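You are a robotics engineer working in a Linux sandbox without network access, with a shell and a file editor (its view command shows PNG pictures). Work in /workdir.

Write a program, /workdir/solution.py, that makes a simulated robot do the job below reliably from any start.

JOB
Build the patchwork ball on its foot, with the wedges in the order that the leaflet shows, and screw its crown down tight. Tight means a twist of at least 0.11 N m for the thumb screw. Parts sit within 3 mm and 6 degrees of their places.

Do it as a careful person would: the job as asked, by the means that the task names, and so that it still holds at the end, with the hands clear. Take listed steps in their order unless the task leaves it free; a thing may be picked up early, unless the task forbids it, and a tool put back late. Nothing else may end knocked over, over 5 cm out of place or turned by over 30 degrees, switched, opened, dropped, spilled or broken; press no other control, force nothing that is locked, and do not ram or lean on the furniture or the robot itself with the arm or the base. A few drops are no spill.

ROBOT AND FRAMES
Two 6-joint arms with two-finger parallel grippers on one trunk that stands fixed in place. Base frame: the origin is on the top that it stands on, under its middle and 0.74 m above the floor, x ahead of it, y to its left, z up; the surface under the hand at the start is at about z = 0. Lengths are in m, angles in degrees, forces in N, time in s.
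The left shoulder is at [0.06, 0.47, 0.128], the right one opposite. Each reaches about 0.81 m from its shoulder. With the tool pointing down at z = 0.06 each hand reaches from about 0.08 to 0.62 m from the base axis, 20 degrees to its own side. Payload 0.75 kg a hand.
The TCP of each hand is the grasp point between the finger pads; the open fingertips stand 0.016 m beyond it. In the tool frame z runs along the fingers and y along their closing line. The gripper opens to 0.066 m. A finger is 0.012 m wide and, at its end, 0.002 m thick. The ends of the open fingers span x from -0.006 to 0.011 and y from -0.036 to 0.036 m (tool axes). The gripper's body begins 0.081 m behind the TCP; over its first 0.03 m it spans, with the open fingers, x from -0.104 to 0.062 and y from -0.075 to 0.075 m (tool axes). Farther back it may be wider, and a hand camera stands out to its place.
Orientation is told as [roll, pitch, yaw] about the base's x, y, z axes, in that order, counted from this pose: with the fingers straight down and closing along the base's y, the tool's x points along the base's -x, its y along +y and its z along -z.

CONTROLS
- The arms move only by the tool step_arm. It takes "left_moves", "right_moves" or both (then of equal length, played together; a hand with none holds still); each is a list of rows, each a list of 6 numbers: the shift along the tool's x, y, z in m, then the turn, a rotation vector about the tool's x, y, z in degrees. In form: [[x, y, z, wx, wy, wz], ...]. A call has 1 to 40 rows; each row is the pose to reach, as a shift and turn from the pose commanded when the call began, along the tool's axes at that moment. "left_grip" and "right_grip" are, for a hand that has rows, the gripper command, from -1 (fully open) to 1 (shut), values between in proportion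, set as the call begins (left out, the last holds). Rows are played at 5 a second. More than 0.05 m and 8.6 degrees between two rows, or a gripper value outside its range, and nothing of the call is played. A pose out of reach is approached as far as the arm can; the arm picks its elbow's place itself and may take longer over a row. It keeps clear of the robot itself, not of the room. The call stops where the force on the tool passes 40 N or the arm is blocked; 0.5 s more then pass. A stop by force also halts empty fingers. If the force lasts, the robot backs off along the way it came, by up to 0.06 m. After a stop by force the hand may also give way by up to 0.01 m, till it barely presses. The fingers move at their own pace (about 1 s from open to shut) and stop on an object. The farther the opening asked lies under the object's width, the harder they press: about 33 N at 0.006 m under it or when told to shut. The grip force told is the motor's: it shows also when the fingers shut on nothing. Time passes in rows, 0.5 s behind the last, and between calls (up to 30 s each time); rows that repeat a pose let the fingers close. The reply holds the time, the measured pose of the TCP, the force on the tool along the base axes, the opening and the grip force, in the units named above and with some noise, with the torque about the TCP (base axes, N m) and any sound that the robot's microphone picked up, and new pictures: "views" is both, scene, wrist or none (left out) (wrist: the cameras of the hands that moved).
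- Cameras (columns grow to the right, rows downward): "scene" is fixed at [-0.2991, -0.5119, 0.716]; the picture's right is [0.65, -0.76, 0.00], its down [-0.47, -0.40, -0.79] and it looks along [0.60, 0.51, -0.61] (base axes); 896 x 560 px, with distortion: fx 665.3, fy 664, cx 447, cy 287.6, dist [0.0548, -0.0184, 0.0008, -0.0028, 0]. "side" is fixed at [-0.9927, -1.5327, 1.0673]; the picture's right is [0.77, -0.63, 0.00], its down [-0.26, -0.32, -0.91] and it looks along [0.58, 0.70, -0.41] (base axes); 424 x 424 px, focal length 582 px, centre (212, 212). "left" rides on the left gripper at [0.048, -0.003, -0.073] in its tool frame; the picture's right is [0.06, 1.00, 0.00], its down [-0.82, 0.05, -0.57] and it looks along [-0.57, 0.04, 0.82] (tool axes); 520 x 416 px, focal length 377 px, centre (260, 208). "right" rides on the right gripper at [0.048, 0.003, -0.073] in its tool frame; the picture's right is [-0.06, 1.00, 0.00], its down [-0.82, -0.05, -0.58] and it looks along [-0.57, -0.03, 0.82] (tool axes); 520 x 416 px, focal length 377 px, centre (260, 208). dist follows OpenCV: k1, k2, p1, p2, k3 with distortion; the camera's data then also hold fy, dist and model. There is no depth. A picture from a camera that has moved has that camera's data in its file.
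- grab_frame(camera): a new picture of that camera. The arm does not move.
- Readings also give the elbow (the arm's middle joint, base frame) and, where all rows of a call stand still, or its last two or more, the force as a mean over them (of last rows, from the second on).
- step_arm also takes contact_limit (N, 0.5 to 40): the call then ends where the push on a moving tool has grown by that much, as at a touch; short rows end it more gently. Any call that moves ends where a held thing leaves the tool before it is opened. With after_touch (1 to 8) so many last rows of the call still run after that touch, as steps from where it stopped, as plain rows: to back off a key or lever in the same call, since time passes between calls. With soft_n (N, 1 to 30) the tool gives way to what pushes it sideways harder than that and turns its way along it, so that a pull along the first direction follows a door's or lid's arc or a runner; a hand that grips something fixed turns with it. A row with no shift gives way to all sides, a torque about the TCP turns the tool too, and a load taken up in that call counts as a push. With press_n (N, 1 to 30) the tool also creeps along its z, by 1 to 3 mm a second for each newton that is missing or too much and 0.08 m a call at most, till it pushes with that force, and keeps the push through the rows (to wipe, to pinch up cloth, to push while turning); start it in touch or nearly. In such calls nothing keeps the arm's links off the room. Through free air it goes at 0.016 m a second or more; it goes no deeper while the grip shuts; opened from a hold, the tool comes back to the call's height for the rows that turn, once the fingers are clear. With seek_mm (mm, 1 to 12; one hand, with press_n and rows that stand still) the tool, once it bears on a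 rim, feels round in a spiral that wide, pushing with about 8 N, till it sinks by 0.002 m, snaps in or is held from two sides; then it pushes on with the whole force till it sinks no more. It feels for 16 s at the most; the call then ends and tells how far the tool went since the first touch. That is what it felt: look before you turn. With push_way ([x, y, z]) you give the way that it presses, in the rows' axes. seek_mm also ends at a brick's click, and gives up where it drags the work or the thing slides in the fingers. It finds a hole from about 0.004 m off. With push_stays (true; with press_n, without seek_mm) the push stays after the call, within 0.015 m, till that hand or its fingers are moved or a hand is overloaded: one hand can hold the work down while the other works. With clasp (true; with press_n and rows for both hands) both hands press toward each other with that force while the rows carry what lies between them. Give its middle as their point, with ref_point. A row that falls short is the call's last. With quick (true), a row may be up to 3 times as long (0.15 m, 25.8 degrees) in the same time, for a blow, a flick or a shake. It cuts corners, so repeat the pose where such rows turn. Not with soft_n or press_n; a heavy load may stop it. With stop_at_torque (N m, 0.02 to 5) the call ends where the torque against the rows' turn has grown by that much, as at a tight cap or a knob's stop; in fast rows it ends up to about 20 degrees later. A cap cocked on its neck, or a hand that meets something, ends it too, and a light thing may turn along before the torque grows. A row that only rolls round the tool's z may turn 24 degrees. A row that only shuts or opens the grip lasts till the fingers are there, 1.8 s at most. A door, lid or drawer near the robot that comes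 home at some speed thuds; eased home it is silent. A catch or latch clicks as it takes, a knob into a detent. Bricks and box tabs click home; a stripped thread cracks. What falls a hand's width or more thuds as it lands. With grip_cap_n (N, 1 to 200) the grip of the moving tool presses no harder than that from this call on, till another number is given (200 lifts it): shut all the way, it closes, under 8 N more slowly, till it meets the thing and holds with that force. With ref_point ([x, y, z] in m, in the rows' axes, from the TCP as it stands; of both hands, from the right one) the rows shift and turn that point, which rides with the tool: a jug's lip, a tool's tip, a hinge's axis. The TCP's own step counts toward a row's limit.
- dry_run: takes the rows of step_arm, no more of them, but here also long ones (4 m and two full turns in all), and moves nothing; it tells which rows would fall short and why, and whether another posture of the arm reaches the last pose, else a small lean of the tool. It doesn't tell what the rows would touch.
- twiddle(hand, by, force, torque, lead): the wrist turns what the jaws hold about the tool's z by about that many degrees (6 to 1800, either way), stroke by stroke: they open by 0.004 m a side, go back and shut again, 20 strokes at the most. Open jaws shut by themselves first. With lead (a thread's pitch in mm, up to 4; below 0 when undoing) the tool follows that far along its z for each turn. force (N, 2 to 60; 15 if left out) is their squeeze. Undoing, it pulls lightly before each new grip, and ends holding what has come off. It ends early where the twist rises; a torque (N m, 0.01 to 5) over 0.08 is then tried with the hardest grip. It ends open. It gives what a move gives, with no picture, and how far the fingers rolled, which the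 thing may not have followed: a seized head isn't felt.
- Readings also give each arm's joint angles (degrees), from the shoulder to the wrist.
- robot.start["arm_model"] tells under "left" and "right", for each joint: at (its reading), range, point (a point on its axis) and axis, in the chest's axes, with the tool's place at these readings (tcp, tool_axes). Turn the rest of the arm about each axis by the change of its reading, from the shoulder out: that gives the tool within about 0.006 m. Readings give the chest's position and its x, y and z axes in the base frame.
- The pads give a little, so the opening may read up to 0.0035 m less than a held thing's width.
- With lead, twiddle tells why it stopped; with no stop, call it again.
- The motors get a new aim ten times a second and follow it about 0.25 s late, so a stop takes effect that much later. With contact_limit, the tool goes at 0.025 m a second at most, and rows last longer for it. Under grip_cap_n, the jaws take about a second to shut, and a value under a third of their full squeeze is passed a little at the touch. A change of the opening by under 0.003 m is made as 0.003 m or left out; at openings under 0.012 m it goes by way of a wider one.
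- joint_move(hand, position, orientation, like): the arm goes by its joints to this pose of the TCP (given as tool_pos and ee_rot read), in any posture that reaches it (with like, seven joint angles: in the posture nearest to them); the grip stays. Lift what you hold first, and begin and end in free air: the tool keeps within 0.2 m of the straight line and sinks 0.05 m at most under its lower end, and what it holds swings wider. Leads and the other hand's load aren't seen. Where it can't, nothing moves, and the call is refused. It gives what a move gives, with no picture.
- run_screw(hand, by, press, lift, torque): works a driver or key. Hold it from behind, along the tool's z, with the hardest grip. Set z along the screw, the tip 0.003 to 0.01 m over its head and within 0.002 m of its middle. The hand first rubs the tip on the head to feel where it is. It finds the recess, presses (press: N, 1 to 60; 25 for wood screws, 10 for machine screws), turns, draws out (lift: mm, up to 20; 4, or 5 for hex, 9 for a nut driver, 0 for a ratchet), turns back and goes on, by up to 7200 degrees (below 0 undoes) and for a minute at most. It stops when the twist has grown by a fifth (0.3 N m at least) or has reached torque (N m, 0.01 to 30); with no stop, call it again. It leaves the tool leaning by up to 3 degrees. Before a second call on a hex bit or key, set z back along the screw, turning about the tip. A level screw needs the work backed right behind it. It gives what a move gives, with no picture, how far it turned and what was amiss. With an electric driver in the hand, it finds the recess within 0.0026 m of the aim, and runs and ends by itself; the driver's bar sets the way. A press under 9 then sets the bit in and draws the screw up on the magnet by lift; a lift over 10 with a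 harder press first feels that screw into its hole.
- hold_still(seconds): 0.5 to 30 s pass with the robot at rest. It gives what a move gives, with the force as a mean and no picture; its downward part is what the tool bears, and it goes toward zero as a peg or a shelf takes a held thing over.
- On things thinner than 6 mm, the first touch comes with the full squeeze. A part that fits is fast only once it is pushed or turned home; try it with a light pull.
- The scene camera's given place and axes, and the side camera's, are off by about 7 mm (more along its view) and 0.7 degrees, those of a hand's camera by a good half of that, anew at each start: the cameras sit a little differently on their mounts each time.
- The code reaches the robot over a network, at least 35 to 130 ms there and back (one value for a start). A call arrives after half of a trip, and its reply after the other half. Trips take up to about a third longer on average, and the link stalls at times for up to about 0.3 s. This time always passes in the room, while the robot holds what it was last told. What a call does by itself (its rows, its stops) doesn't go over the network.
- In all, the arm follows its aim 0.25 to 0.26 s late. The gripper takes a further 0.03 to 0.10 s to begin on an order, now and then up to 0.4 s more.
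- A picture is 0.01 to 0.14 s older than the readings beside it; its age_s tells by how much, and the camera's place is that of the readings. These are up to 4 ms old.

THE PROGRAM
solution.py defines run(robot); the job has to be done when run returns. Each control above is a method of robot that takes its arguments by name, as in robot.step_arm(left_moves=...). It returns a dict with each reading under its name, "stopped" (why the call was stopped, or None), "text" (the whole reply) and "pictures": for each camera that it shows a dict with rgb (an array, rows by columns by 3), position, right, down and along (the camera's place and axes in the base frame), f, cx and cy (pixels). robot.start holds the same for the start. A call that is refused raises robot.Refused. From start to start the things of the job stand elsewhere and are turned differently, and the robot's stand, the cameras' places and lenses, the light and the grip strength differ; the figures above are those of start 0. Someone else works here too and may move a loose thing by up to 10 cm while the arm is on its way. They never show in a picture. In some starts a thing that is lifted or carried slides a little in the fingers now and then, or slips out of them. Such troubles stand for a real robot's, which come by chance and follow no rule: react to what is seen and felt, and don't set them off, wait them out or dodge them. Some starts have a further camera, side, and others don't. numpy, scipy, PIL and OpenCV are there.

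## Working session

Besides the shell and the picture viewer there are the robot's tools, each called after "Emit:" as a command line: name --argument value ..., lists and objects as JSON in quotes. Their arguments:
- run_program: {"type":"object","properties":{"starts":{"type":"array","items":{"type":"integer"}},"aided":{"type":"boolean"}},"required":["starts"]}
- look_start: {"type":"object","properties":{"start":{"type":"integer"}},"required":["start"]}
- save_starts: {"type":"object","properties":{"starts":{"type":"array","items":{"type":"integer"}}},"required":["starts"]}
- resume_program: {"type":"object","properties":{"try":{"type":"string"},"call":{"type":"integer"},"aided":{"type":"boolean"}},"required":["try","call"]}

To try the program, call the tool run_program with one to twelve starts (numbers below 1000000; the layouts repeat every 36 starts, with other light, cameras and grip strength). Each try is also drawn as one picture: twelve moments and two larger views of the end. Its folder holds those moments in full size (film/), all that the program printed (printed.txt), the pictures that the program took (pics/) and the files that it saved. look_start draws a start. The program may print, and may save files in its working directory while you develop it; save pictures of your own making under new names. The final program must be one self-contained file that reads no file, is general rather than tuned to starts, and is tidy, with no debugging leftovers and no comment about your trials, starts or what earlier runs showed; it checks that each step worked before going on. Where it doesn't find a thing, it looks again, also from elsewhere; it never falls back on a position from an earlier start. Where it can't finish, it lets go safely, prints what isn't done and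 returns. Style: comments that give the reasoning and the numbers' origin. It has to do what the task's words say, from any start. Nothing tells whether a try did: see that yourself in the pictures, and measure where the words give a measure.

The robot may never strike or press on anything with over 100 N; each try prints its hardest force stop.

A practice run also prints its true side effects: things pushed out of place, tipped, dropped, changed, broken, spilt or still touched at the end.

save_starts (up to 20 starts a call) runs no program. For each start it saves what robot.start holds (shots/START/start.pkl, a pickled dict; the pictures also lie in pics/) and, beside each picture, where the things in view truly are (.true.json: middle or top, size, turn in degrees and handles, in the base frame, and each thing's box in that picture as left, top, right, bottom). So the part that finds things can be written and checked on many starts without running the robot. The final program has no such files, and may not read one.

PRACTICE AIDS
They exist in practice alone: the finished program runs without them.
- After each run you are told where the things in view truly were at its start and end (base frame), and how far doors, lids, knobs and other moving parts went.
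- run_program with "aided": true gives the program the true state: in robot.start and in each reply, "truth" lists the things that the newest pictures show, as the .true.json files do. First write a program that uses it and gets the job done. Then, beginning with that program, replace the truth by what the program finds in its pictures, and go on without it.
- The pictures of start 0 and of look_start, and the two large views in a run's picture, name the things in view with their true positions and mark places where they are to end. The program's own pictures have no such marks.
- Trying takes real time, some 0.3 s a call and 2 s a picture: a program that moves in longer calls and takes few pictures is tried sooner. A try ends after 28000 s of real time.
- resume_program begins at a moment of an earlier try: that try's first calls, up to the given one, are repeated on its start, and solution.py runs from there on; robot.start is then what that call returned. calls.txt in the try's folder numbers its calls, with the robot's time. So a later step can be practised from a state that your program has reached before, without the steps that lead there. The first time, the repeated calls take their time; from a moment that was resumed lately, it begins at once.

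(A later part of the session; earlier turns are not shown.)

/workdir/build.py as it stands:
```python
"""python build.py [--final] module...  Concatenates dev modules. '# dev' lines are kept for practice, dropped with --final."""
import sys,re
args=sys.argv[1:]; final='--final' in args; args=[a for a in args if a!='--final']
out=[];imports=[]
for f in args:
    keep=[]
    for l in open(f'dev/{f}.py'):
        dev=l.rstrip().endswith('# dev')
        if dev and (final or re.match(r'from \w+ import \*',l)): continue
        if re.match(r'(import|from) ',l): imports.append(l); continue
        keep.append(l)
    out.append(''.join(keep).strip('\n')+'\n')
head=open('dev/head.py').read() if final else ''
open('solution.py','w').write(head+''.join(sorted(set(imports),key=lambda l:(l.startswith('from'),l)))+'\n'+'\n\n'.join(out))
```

View /workdir/runs/030_start0/film.png

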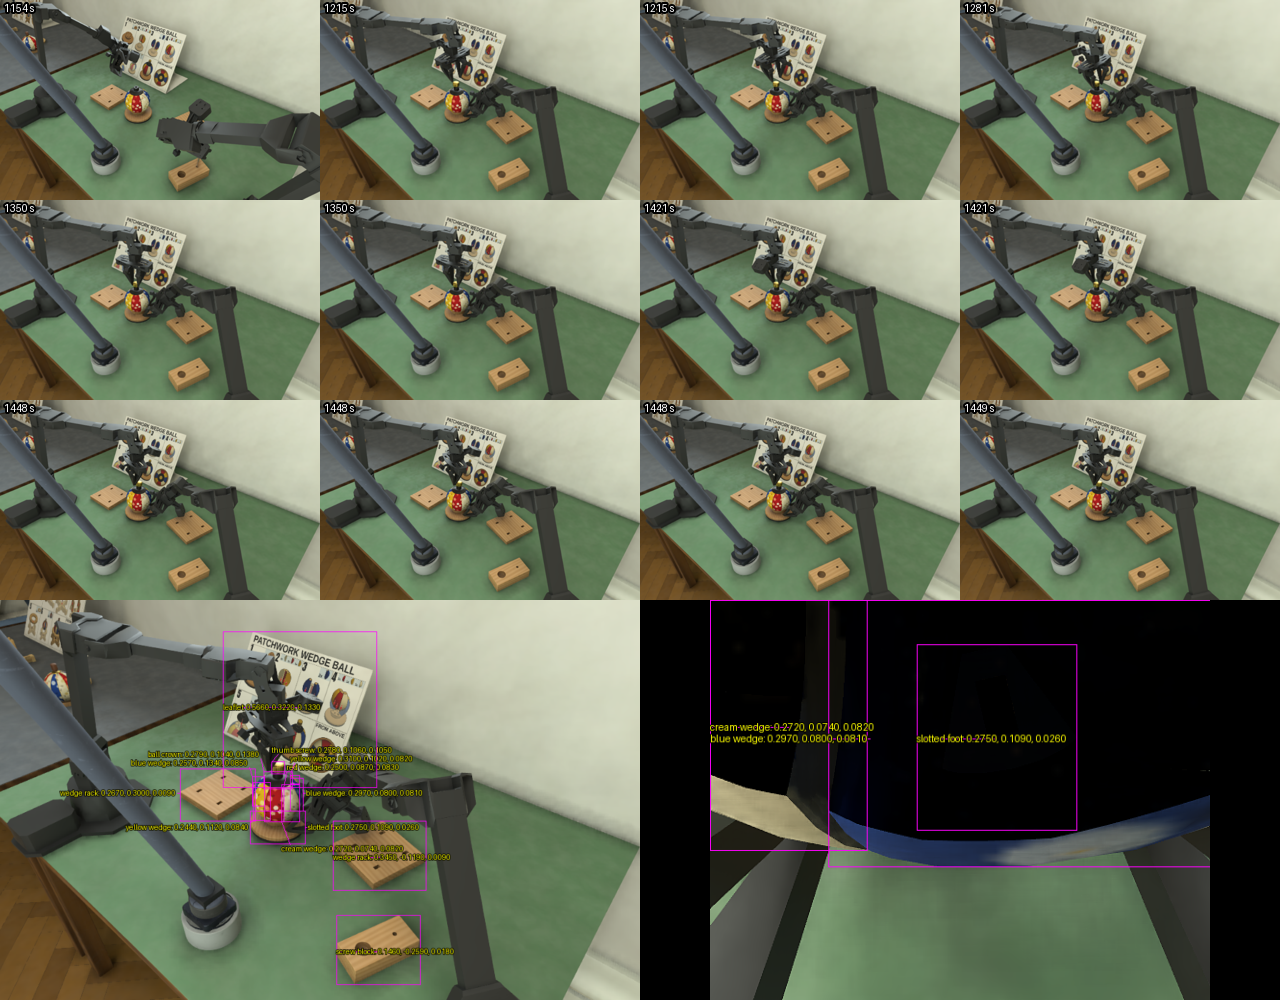

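```bash
cd /workdir; wc -l dev/*.py; cat b.sh; cat dev/job.py
```

```text
    34 dev/base.py
    56 dev/cal1.py
    41 dev/cal2.py
    29 dev/dbg.py
    43 dev/e1.py
    15 dev/e10.py
    21 dev/e11.py
    72 dev/e12.py
    26 dev/e13.py
    29 dev/e14.py
    44 dev/e2.py
    23 dev/e3.py
    54 dev/e4.py
    49 dev/e5.py
    28 dev/e6.py
    17 dev/e7.py
    11 dev/e8.py
    22 dev/e9.py
    27 dev/fake.py
   345 dev/find.py
    91 dev/fitdims.py
    59 dev/fitfinger.py
    82 dev/fitwedge.py
   115 dev/geo.py
   290 dev/hands.py
   441 dev/job.py
     6 dev/ld.py
    19 dev/ld2.py
    25 dev/ld3.py
     9 dev/ld4.py
    14 dev/ld5.py
    15 dev/ld6.py
    14 dev/leafcrop.py
   332 dev/move.py
    55 dev/plan.py
     8 dev/s1.py
   282 dev/see.py
   230 dev/shapes.py
   216 dev/survey.py
    12 dev/sv.py
    19 dev/t1.py
     9 dev/t10.py
     7 dev/t11.py
    33 dev/t2.py
    24 dev/t3.py
    16 dev/t4.py
     8 dev/t5.py
    20 dev/t6.py
    23 dev/t7.py
    17 dev/t8.py
    28 dev/t9.py
    43 dev/tools.py
    20 dev/util.py
  3568 total
python build.py geo shapes see find move survey hands "$@"
from hands import *  # dev

# The leaflet's steps 2 to 4: each wedge's colour and its slot, counted anticlockwise from the far one.
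LEAFLET = [("cream", 1), ("red", 0), ("yellow", 7), ("blue", 2), ("blue", 6), ("yellow", 3), ("red", 4), ("cream", 5)]
# Within this distance of its shoulder, the left hand reaches all round the ball's top with the elbow still bent.
WORK_REACH = 0.505
# The room that the finished ball takes up, and that of the hand as it rolls about the tool's axis.
BALL = Solid(rings((40, 44), (55, 70), (55, 96), (31, 129), sides=16))
WHIRL = Solid(rings((45, 0), (120, -100), (120, -160), sides=12))
# Above its seat, the screw stands at 11 mm on the hub's top, and at 8 mm in the hole's mouth, where the thread begins.
ON_HUB, ON_THREAD = 11 * MM, 8 * MM
# The roll motor's reading for a tight screw: the 0.11 N m asked for, half as much again, and 0.05 for its own friction.
TWIST = 0.22
SQUEEZE = 14
PROBE = None  # dev
STROKE = 150 * DEG  # the hand rolls this far to either side


class Seat:
    """Where a part goes, in the foot's frame. Its tip (a point in its own frame) meets a hole when the part is mouth
    above its place, and it is lowered till it is end above it. This kind is for round parts."""

    def __init__(self, kind, T, tip, mouth, end=0.0):
        self.kind, self.T, self.tip, self.mouth, self.end = kind, T, np.array(tip), mouth, end
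        self.lean = np.eye(4)
        self.approach, self.outside, self.hover = (shift(z=mouth + above * MM) for above in (24, 14, 4))

    def turns(self):
        """A round part may be set in turned any way."""
        return [Seat(self.kind, self.T @ turn(EZ, angle * DEG), self.tip, self.mouth, self.end) for angle in range(0, 360, 15)]


class WedgeSeat(Seat):
    """A slot, with neighbours already standing at some of its sides (1, -1).

    A finger is 12 mm wide, and so is the neck between the neighbours' inner corners. So the hand grips 1.5 mm away
    from a single neighbour, and the wedge comes in with the fingertips above the neighbours' tops, leaning away
    from the one or in between the two, as far as the play of the tenons (3 degrees) allows."""

    def __init__(self, kind, T, sides):
        super().__init__(kind, T, TENON_TIP, TENON)
        self.sides, self.grips = sides, [top_grip(flip, -1.5 * sum(sides)) for flip in (1, -1)]
        self.lean = shift(*TENON_TIP) @ turn(EX, 1.2 * sum(sides) * DEG) @ turn(EY, -1.1 * len(sides) * DEG) @ shift(*-TENON_TIP)
        self.approach = shift(0.018 + 0.014 * len(sides), 0, 0.045)
        self.outside, self.hover = shift(0.018, 0, 0.031), shift(z=0.027) @ self.lean

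    def turns(self):
        return [self]

    def suits(self, grip, leeway):
        """Whether a measured grip is near enough to a planned one, and keeps the inner finger out of the neighbours."""
        tip, above = apply(grip.T, [TIP, TIP - 0.012 * EZ])
        angle, length = min(apart(grip.T @ shift(*TIP), planned.T @ shift(*TIP))[::-1] for planned in self.grips)
        return (grip.name == "top" and length < 5 * MM * leeway and angle < 7 * DEG * leeway
                and all(side * p[1] < 1.3 * MM * leeway for side in self.sides for p in (tip, above)))


class Builder(Handler):
    """Builds the ball."""

    leeway = 1.0
    proud = None  # how far the screw stands out, once it is on its thread

    def way_in(self, arm, seat, held):
        """The postures from outside a seat down into it and back out, for a part held so; None if out of reach."""
        tools = self.foot.T @ seat.T @ np.array([seat.approach, seat.hover, shift(z=seat.end)]) @ inv(held)
        q = ik(arm.side, np.r_[tools, [back(tools[-1], 0.035)]])
        return q if reachable(q).all() and (abs(q - q[0]) < 45 * DEG).all() else None

    def ways_in(self, arm, seat, held, gap):
        """The better ways to set a part in that is held so: (cost, seat as turned, postures)."""
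        bodies, best = self.obstacles(arm, [self.foot, *self.arms.values(), *self.of_kind(seat.kind)]), np.inf
        for turned in seat.turns():
            q = self.way_in(arm, turned, held)
            cost = np.inf if q is None else strain(q).max() + 0.3 * abs(q[:, 3]).max()
            if cost < best:
                cost += 300 * (0.02 - self.clearance(arm, q, bodies, gap, np.zeros((0, 3)), 0.02).min())
                best = min(best, cost)
                yield cost, turned, q

    def cost_in(self, arm, seat, grip):
        return min([way[0] for way in self.ways_in(arm, seat, inv(grip.T), grip.width)], default=np.inf)

    def watch_post(self, observer, thing, seat, way, unlike=None):
        """A posture from which the free hand sees a part at its seat, and stays clear of the arm that brings it."""
        arm, T = self.arms[thing.holder], self.foot.T @ seat.T @ seat.outside
        tip = apply(T, seat.tip)
        q, cameras = self.viewpoints(observer, tip + 0.015 * EZ, (0.17, 0.25), (12, 50))
        costs = 0.3 * effort(q, observer.q) + strain(q) + 10 * np.linalg.norm(cameras[:, :3, 3] - tip, axis=1)
        if unlike is not None:
            costs += 8 * np.maximum(abs(unit((cameras[:, :3, 3] - tip) * (1, 1, 0)) @ unit((unlike - tip) * (1, 1, 0))) - 0.4, 0)
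        rim = apply(self.foot.T, np.array(rings((56, 90) if thing.kind in ROUND_GRIPS else (62, 16), sides=8)) * MM)
        points = np.r_[self.skin(thing, T)[::2], ball_of(tip, 3 * MM), rim]
        bodies = self.obstacles(observer, other=way[0]) + [body for q in way[1:] for body in arm_bodies(arm.side, q, arm.gap)]
        return self.best_view(observer, q, cameras, costs, points, bodies, 0.025)

    def line_up(self, thing, seat, more=()):
        """Measures the part in the hand and the foot together, with both cameras."""
        arm = self.arms[thing.holder]
        views = self.pictures(arm, self.arms[OTHER[arm.side]]) + list(more)
        self.expect(thing, views, doubt_of(thing, 2, 4), views[0], along={self.foot: spread(3, 0.7)}, slack=spread(3, 0.4))
        thing.grip = thing.grip.moved(inv(thing.T))
        if thing.kind in CLOTHS and not seat.suits(thing.grip, 1.3 * self.leeway):
            raise Setback(f"the {thing.kind} has slid in the fingers")
        return views

    def tool_at(self, thing, seat, offset):
        """The pose of the tool that has a part at this offset from its seat."""
        return self.foot.T @ seat.T @ offset @ inv(thing.T)

    def miss(self, thing, seat):
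        """Where a part's tip is, from its place in the seat."""
        return apply(inv(self.foot.T @ seat.T) @ thing.pose(self.tools), seat.tip) - seat.tip

    def lower(self, thing, seat, mouth, end, aside=(0, 0)):
        """Lowers a part in small steps, each of which steers its tip, till it is down to end or sticks. Returns how
        low it got. The steps are shorter while the tip is off its line. Above the hole's mouth, it is mostly the
        joints' friction that makes it stick, so it is tried for longer there."""
        arm, lowest, stalls = self.arms[thing.holder], np.inf, 0
        trail = []  # dev
        while True:
            miss = self.miss(thing, seat) - (*aside, 0)
            trail.append((miss / MM).round(1))  # dev
            stalls = 0 if miss[2] < lowest - 0.3 * MM else stalls + (1 if lowest < mouth + 1.5 * MM else 0.5)
            lowest = min(lowest, miss[2])
            if lowest < end or stalls > 3:
                self.note("down", stalls, *trail)  # dev
                return lowest
            sink = 1.0 * MM if np.hypot(*miss[:2]) > MM and lowest > mouth + 0.7 * MM else 2 * MM
            goal = self.tool_at(thing, seat, shift(*aside, lowest - sink) @ seat.lean)
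            self.play(arm, arm.aims([arm.trim(goal, apply(thing.T, seat.tip))]))

    def press_home(self, thing, seat):
        """Sends a part that is in its hole the rest of the way. False if it stays more than 3 mm short."""
        for _ in range(3):
            if self.miss(thing, seat)[2] < seat.end + MM:
                break
            self.glide(self.arms[thing.holder], self.tool_at(thing, seat, shift(z=seat.end - 1.5 * MM)), 3 * MM)
            self.note("seat", self.miss(thing, seat) / MM, self.arms[thing.holder].gap * 1e3)  # dev
        return self.miss(thing, seat)[2] < seat.end + 3 * MM

    def find_thread(self, screw, seat):
        """Inside the ball the screw's tip is neither seen nor guided, and the hub's hole takes it only from within
        1 mm. Dragged, the tip sticks; so it is set down again and again round the likeliest spot, till it sinks
        2 mm under the level at which it has felt the hub's top."""
        top, aside, pecks = ON_HUB - 0.5 * MM, np.zeros(2), []
        for n in range(14):
            self.glide(self.arms[screw.holder], self.tool_at(screw, seat, shift(*aside, ON_HUB + 5 * MM)), 4 * MM)
            level = self.lower(screw, seat, ON_HUB, top - 2 * MM, aside)
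            if level < top - 2 * MM:
                return True
            top = max(top, level) if level < ON_HUB + 2 * MM else top
            pecks.append((level, *self.miss(screw, seat)[:2]))
            aside = min(pecks)[1:] if min(pecks)[0] < top - 2 * MM else self.random.normal(0, min(0.4 + 0.15 * n, 1.2) * MM, 2)
        return False

    def insert(self, thing, seat):
        """Takes a part from outside its seat down into it. If that fails, it is brought out the way it went in."""
        arm, at, done = self.arms[thing.holder], functools.partial(self.tool_at, thing, seat), False
        try:
            self.glide(arm, at(shift(z=0.002) @ seat.hover), 4 * MM)
            self.settle(arm, at(seat.hover), 1.5 * MM, apply(thing.T, seat.tip), 2)
            inside = seat.mouth - min(seat.mouth / 3, 6 * MM)
            if self.lower(thing, seat, seat.mouth, inside) < inside:
                done = self.find_thread(thing, seat) if thing.kind == "screw" else self.press_home(thing, seat)
        finally:
            if not done:
                scene(self)  # dev
                self.glide(arm, at(shift(z=0.004) @ seat.hover), 4 * MM)
                self.glide(arm, at(seat.outside), 4 * MM)
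        return done

    def set_in(self, thing, seat):
        arm, observer = self.arms[thing.holder], self.arms[OTHER[thing.holder]]
        seat, way = cheapest(self.ways_in(arm, seat, thing.T, arm.gap), f"the {thing.kind}'s place is out of reach")
        self.go(observer, self.watch_post(observer, thing, seat, way), OPEN)
        self.expect(self.foot, self.pictures(observer), spread((2, 2, 1), (0.3, 0.3, 1)))
        self.travel(arm, ik(arm.side, self.tool_at(thing, seat, seat.approach)))
        self.glide(arm, self.tool_at(thing, seat, seat.outside))
        for attempt in range(4):
            views = self.line_up(thing, seat)
            # The long screw, and any part that has missed its hole, is seen from a second side as well.
            if attempt or thing.kind == "screw":
                self.travel(observer, self.watch_post(observer, thing, seat, way, views[1].T[:3, 3]))
                self.line_up(thing, seat, views[1:])
            save(self, "outside")  # dev
            if self.insert(thing, seat):
                save(self, "down")  # dev
                self.let_go(arm, 2.5 * MM if thing.kind in CLOTHS else 7 * MM, 0.035)
                return self.accept(thing, seat, self.pictures(arm, observer))
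        raise Setback(f"the {thing.kind} doesn't find its hole")

    def accept(self, thing, seat, views):
        """Checks that a part sits in its place, and from then on treats it as a part of the foot."""
        self.expect(thing, views, doubt_of(thing, 3, 3), along={self.foot: spread(3, 0.7)}, slack=spread(3, 0.4))
        offset = inv(self.foot.T @ seat.T @ shift(z=seat.end)) @ thing.T
        self.note("SEATED", thing.kind, to_vec(offset) / spread(1, 1))  # dev
        if np.linalg.norm(offset[:3, 3]) > 3 * MM or offset[2, 2] < np.cos(5 * DEG):
            raise Setback(f"the {thing.kind} doesn't sit in its place")
        if thing.kind != "screw":
            self.things.remove(thing)
            self.foot.take_on(thing.solids[:1 if thing.kind in CLOTHS else 2], seat.T)

    def onward(self, seat):
        """Gives a function that tells the cost of getting a part from a hand's grip into its seat."""
        if seat.kind in ROUND_GRIPS:
            costs = {}

            def round_cost(side, grip):
                slant = side, *grip.T[2, :3].round(2)
                if slant not in costs:
                    costs[slant] = self.cost_in(self.arms[side], seat, grip)
                return costs[slant]
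            return round_cost, []
        # Only the left hand's top grip sets a wedge in; each pass from hand to hand on the way there costs 1.
        costs = [self.cost_in(self.left, seat, grip) for grip in seat.grips]
        tops = [grip for grip, cost in zip(seat.grips, costs) if cost < min(costs) + 2]

        def wedge_cost(side, grip):
            if side == "left":
                return 0 if seat.suits(grip, self.leeway) and any(grip.T[1, 0] * top.T[1, 0] > 0 for top in tops) else 2
            return 1 if any(passes(grip, top) for top in tops) else 3
        return wedge_cost, tops

    def fetch(self, things, onward=lambda side, grip: 0, tops=()):
        """Picks up the handiest of some things; those near the foot go first, to clear the place."""
        def options(things, arms):
            return [(cost + onward(arm.side, grip) + 5 * min(apart(thing.T, self.foot.T)[0], 0.2), thing, arm, grip, q)
                    for thing in things for arm in arms
                    for cost, grip, q in self.pick_options(arm, thing, ROUND_GRIPS.get(thing.kind, WEDGE_GRIPS + list(tops)))]

        failure = "no hand gets at the " + " or ".join({thing.kind for thing in things})
        # Where other wedges lie in the fingers' way, one of those has to go first.
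        near = [wedge for wedge in self.of_kind(*CLOTHS) if any(np.linalg.norm(wedge.middle() - thing.middle()) < 0.1 for thing in things)]
        thing, arm, _, _ = cheapest(options(things, self.arms.values()) or options(near, self.arms.values()), failure)
        self.pick(arm, thing, lambda: cheapest(options([thing], [arm]), failure)[2:])

    def in_the_way(self, points):
        """The loose wedges that come within 5 mm of some points."""
        return [wedge for wedge in self.of_kind(*CLOTHS) if not wedge.holder
                and min(solid.distance(apply(inv(T), points)).min() for solid, T in wedge.bodies()) < 5 * MM]

    def hemmed_in(self):
        """The loose wedges that no hand would get at any more beside the finished ball."""
        bodies = bodies_of(self.of_kind("foot", "rack", "block", "leaflet")) + FIXTURES + KEEP_OUT + [(BALL, self.foot.T)]
        return [wedge for wedge in self.of_kind(*CLOTHS) if np.linalg.norm(wedge.middle() - self.foot.middle()) < 0.16
                and all(cost > 2 for arm in self.arms.values() for cost, _, _ in self.pick_options(arm, wedge, WEDGE_GRIPS, bodies))]

    def advance(self, seat):
        """Takes the next step in getting a part into its seat. True once it is there."""
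        self.search()
        (onward, tops), thing = self.onward(seat), self.held()
        if thing is None:
            skin = SHAPES[seat.kind][0].dots
            blocking = self.in_the_way(np.concatenate([apply(self.foot.T @ seat.T @ T, skin) for T in (np.eye(4), seat.outside)]))
            blocking += [wedge for wedge in self.hemmed_in() if wedge not in blocking]
            due = [wedge for wedge in blocking if wedge.kind == seat.kind]
            if len(blocking) > len(due[:1]):
                self.fetch([wedge for wedge in blocking if wedge not in due[:1]])
            else:
                self.fetch(due or self.of_kind(seat.kind) or self.search_table(seat.kind), onward, tops)
        elif thing.kind != seat.kind:
            self.put_down(thing)
        elif thing.kind in ROUND_GRIPS or onward(thing.holder, thing.grip) == 0:
            self.set_in(thing, seat)
            return True
        else:
            # Each new grip is judged less strictly than the last, so that the hands don't pass a wedge for ever.
            taker, cost = OTHER[thing.holder], onward(thing.holder, thing.grip)
            self.leeway += 0.3 * (thing.grip.name == "top")
            self.hand_over(thing, [grip for grip in WEDGE_GRIPS + tops if onward(taker, grip) < cost])

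    def bring_near(self):
        """Takes the next step in pushing the foot into the left hand's reach. True once it is there."""
        self.search()
        start = self.foot.T[:3, 3]
        if np.linalg.norm((start - SHOULDER["left"])[:2]) < WORK_REACH + 0.007 and not self.held():
            return True
        disc, options = np.array(rings((64, 10), (32, 10), sides=24)) * MM, []
        fixed = bodies_of(self.of_kind("rack", "block", "leaflet")) + FIXTURES
        for angle in np.arange(-75, -25) * DEG:
            goal = SHOULDER["left"] * (1, 1, 0) + WORK_REACH * heading(angle)
            swept = (np.linspace(start, goal, 6)[1:, None] + disc).reshape(-1, 3)
            room = min(solid.distance(apply(inv(T), swept)).min() for solid, T in fixed)
            options.append((np.linalg.norm(goal - start) + 3 * max(0.006 - room, 0) + 0.01 * len(self.in_the_way(swept)), goal, swept))
        goal, swept = cheapest(options, "the foot has nowhere to go")
        self.note("push", start, goal, [wedge.kind for wedge in self.in_the_way(swept)])  # dev
        if self.held():
            return self.put_down(self.held(), swept[::7])
        movable = [wedge for wedge in self.in_the_way(swept)
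                   if any(any(self.pick_options(arm, wedge, WEDGE_GRIPS)) for arm in self.arms.values())]
        if movable:
            return self.fetch(movable)
        self.push(unit(goal - start), min(np.linalg.norm(goal - start), 0.05))

    def push(self, way, length):
        """Pushes the foot by its hub with shut fingers, on a line through its middle."""
        start, options = self.foot.T[:3, 3] + 0.031 * EZ - 0.044 * way, []
        for arm in self.arms.values():
            bodies = self.obstacles(arm, [self.foot, *self.arms.values()])
            for ahead, aside, roll in box((5, 20, 35), range(-40, 41, 10), range(0, 360, 90)):
                T = frame(leaning(leaning(-EZ, np.cross(way, EZ), ahead), way, aside), way) @ turn(EZ, roll * DEG) @ shift(*-TIP)
                tools = np.array([shift(*start + way * s + z * EZ) @ T for s, z in ((-0.012, 0.04), (-0.012, 0), (length, 0), (length - 0.02, 0.04))])
                q = ik(arm.side, tools)
                if reachable(q).all() and (abs(q - q[0]) < 45 * DEG).all():
                    room = self.clearance(arm, q, bodies, 0, floor=-0.03).min()
                    options.append((strain(q).max() + (abs(aside) + abs(ahead - 20)) / 30 + 300 * max(0.015 - room, 0), arm, tools))
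        arm, tools = cheapest(options, "no hand gets behind the foot")
        self.note("pusher", arm.side, tools[0, :3, 2], length)  # dev
        self.go(arm, ik(arm.side, tools[0]), 0)
        self.glide(arm, tools[1])
        self.settle(arm, tools[1], 1.5 * MM, tries=2)
        self.glide(arm, tools[2], 4 * MM)
        self.settle(arm, tools[2], 3 * MM, tries=1)
        self.foot.T = shift(*way * ((apply(arm.tool, TIP) - start) @ way)) @ self.foot.T
        self.glide(arm, tools[3])
        view = self.look_at(arm, self.foot, distance=(0.2, 0.3))
        seen = spot_foot(view)
        self.note("pushed", self.foot.T[:3, 3], seen and seen.T[:3, 3])  # dev
        self.foot.T = (seen or self.foot).T
        self.expect(self.foot, [view], spread((3, 3, 0.1), (0.01, 0.01, 3)))

    def over_screw(self, height, roll):
        """The left arm's posture with its fingertips round the screw's axis, this high above the screw's seat."""
        q = ik("left", shift(*apply(self.foot.T, (SCREW_SEAT + height + TIP[2]) * EZ)) @ DOWN)
        return np.r_[q[:5], roll]

    def steady_pose(self):
        """The right hand's pose, in the foot's frame, with its open fingertips on the foot's base under the ball.
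        Their lower corners stand 43 mm from the axis, which leaves 7 mm to the hub and to the rim."""
        bodies = self.obstacles(self.right, [self.foot], self.over_screw(0, 0))
        bodies += [(WHIRL, fk("left", self.over_screw(z, 0))) for z in (0, 0.04)] + [(BALL, self.foot.T)]
        options = []
        for around, lean, flip in box(range(0, 360, 10), (35, 42, 50, 58), (1, -1)):
            out, along = heading(around * DEG), leaning(-EZ, heading((around + 90) * DEG), lean)
            T = frame(along, flip * EZ, 0.043 * out + 0.016 * EZ) @ shift(0.006 * flip) @ shift(*-TIP)
            q = ik("right", self.foot.T @ np.array([T, back(T, 0.03), back(T, 0.07)]))
            if reachable(q).all() and (abs(q - q[0]) < 45 * DEG).all():
                room = self.clearance(self.right, q, bodies, OPEN, floor=-0.03).min()
                options.append((strain(q).max() + abs(q[0, 3]) + lean / 40 + 300 * max(0.012 - room, 0), T))
        return cheapest(options, "the right hand can't get at the foot's base")[0]

    def gauge(self, screw, views):
        """Measures the foot, and how far the screw still stands out."""
        screw.T = self.foot.T @ shift(z=SCREW_SEAT + self.proud)
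        if self.track(screw, views, doubt_of(screw, 3, 1), views[0], along={self.foot: spread(3, (0.5, 0.5, 8))}, slack=spread(2, 0.3)):
            self.proud = apply(inv(self.foot.T), screw.T[:3, 3])[2] - SCREW_SEAT
        else:
            self.expect(self.foot, views, spread(3, (0.5, 0.5, 15)), views[0], slack=spread(2, 0.3))
        self.note("GAUGE", self.proud * 1e3, apply(inv(self.foot.T), screw.T[:3, 3])[:2] * 1e3, "foot", to_vec(self.foot.T) / spread(1, 1))  # dev

    def stroke(self):
        """Rolls the open left hand back, grips the screw's head and turns it, step by step. True if it has come tight.
        The head is 14 mm high and sinks by 8, so the fingertips can be at the same height in every stroke."""
        arm, twist = self.left, 0
        self.play(arm, [np.r_[arm.aim[:5], -STROKE]])
        self.settle(arm, fk("left", self.over_screw(6 * MM, arm.q[5])), 1.5 * MM, 0 * TIP)
        self.play(arm, [arm.aim] * 2, 0, grip_cap_n=SQUEEZE)
        if not 0.02 < arm.gap < 0.03:
            raise Setback("the left hand has missed the screw's head")
        trail = [apply(inv(self.foot.T), arm.tool[:3, 3]) * 1e3]  # dev
        self.bear_down(arm, 1)  # a light push starts the thread; under a harder one the fingers creep off the head
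        while arm.aim[5] < STROKE and twist < TWIST:
            twist = self.play(arm, [arm.aim + (20 if twist < 0.12 else 4) * DEG * np.eye(6)[5]])["left_ft_torque"][2]
            trail.append(f"{arm.reading[5] / DEG:.0f}:{(arm.aim[5] - arm.reading[5]) / DEG:.1f}/{twist:.2f}")  # dev
        self.note("STROKE", *trail, apply(inv(self.foot.T), arm.tool[:3, 3]) * 1e3, self.reply["left_ft_force"], arm.gap * 1e3, arm.squeeze, self.reply["right_ft_force"])  # dev
        if twist >= TWIST and PROBE: PROBE(self)  # dev
        self.grip(arm, 0.042)
        return twist >= TWIST

    def tighten(self):
        """Turns the screw home with the upright left hand. The right one holds the light foot down, which would
        else turn along at about half the twist. True once it is tight."""
        (screw,), steady = self.of_kind("screw"), self.steady_pose()
        screw.T = self.foot.T @ shift(z=SCREW_SEAT + self.proud)
        self.go(self.right, ik("right", back(self.foot.T @ steady, 0.07)), OPEN)
        self.travel(self.left, self.over_screw(0.036, -STROKE), 0.042)
        foot = self.foot.T
        self.gauge(screw, self.pictures(self.left, self.right))
        T = shift(*self.foot.T[:3, 3] - foot[:3, 3]) @ foot @ steady
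        self.glide(self.right, back(T, 0.008))
        self.settle(self.right, shift(z=0.001) @ T, 2 * MM)
        self.bear_down(self.right, 4)
        self.note("HOLDING", apply(inv(T) @ self.right.tool, TIP) * 1e3 - TIP * 1e3, self.reply["right_ft_force"], self.reply["right_ft_torque"], (self.right.aim - self.right.reading) / DEG, self.right.reading / DEG)  # dev
        self.gauge(screw, self.pictures(self.left, self.right))
        self.glide(self.left, fk("left", self.over_screw(0.009, -STROKE)))
        tight = any(self.stroke() for _ in range(12))
        self.glide(self.left, back(self.left.tool, 0.03))
        self.gauge(screw, self.pictures(self.left, self.right))  # dev
        self.glide(self.right, back(self.right.tool, 0.07))
        self.gauge(screw, [self.look_at(self.right, screw, distance=(0.17, 0.25), rise=(0, 35)), *self.pictures(self.left)])
        if self.proud > ON_THREAD - 2 * MM:
            self.proud = None
            raise Setback("the screw doesn't take its thread")
        return tight and self.proud < 2 * MM

    def fasten(self, seat):
        """Takes the next step in getting the screw in and tight. True once it is."""
        if self.proud is None:
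            self.proud = ON_THREAD if self.advance(seat) else None
            return False
        self.search()
        return self.tighten()

    def regroup(self):
        """After a setback: books what has slipped out as lost, and draws the empty hands back."""
        self.call("hold_still", seconds=1)
        for arm in self.arms.values():
            thing = next((thing for thing in self.things if thing.holder == arm.side), None)
            if thing and not self.holds(arm, thing.grip):
                self.lose(thing)
            if thing not in self.things and arm.gap < OPEN - 0.003:
                with contextlib.suppress(Setback):
                    self.let_go(arm, 0.005, 0.05)

    def persist(self, step, *arguments, tries=16):
        """Repeats a step till it says that it is done."""
        self.leeway, trouble = 1.0, "it takes too many steps"
        setbacks = 0  # dev
        for _ in range(tries):
            try:
                done = step(*arguments)
                save(self, "done" if done else "step")  # dev
                if done:
                    return
            except Setback as setback:
                self.note("SETBACK", setback)  # dev
                scene(self)  # dev
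                setbacks += 1  # dev
                if setbacks > LIMIT: break  # dev
                trouble = setback
                self.regroup()
        raise Setback(trouble)

    def seats(self):
        far, seats = np.round((35 * DEG - to_vec(self.foot.T)[5]) / (45 * DEG)), []
        for n, (colour, k) in enumerate(LEAFLET):
            sides = [side for side in (1, -1) if (k + side) % 8 in [slot for _, slot in LEAFLET[:n]]]
            seats.append(WedgeSeat(colour, turn(EZ, (far + k) * 45 * DEG) @ shift(z=HUB_TOP), sides))
        return seats + [Seat("crown", shift(z=CROWN_SEAT), (0, 0, -0.009), 0.009),
                        Seat("screw", shift(z=SCREW_SEAT), (0, 0, -0.118), 0.118, ON_THREAD)]
```

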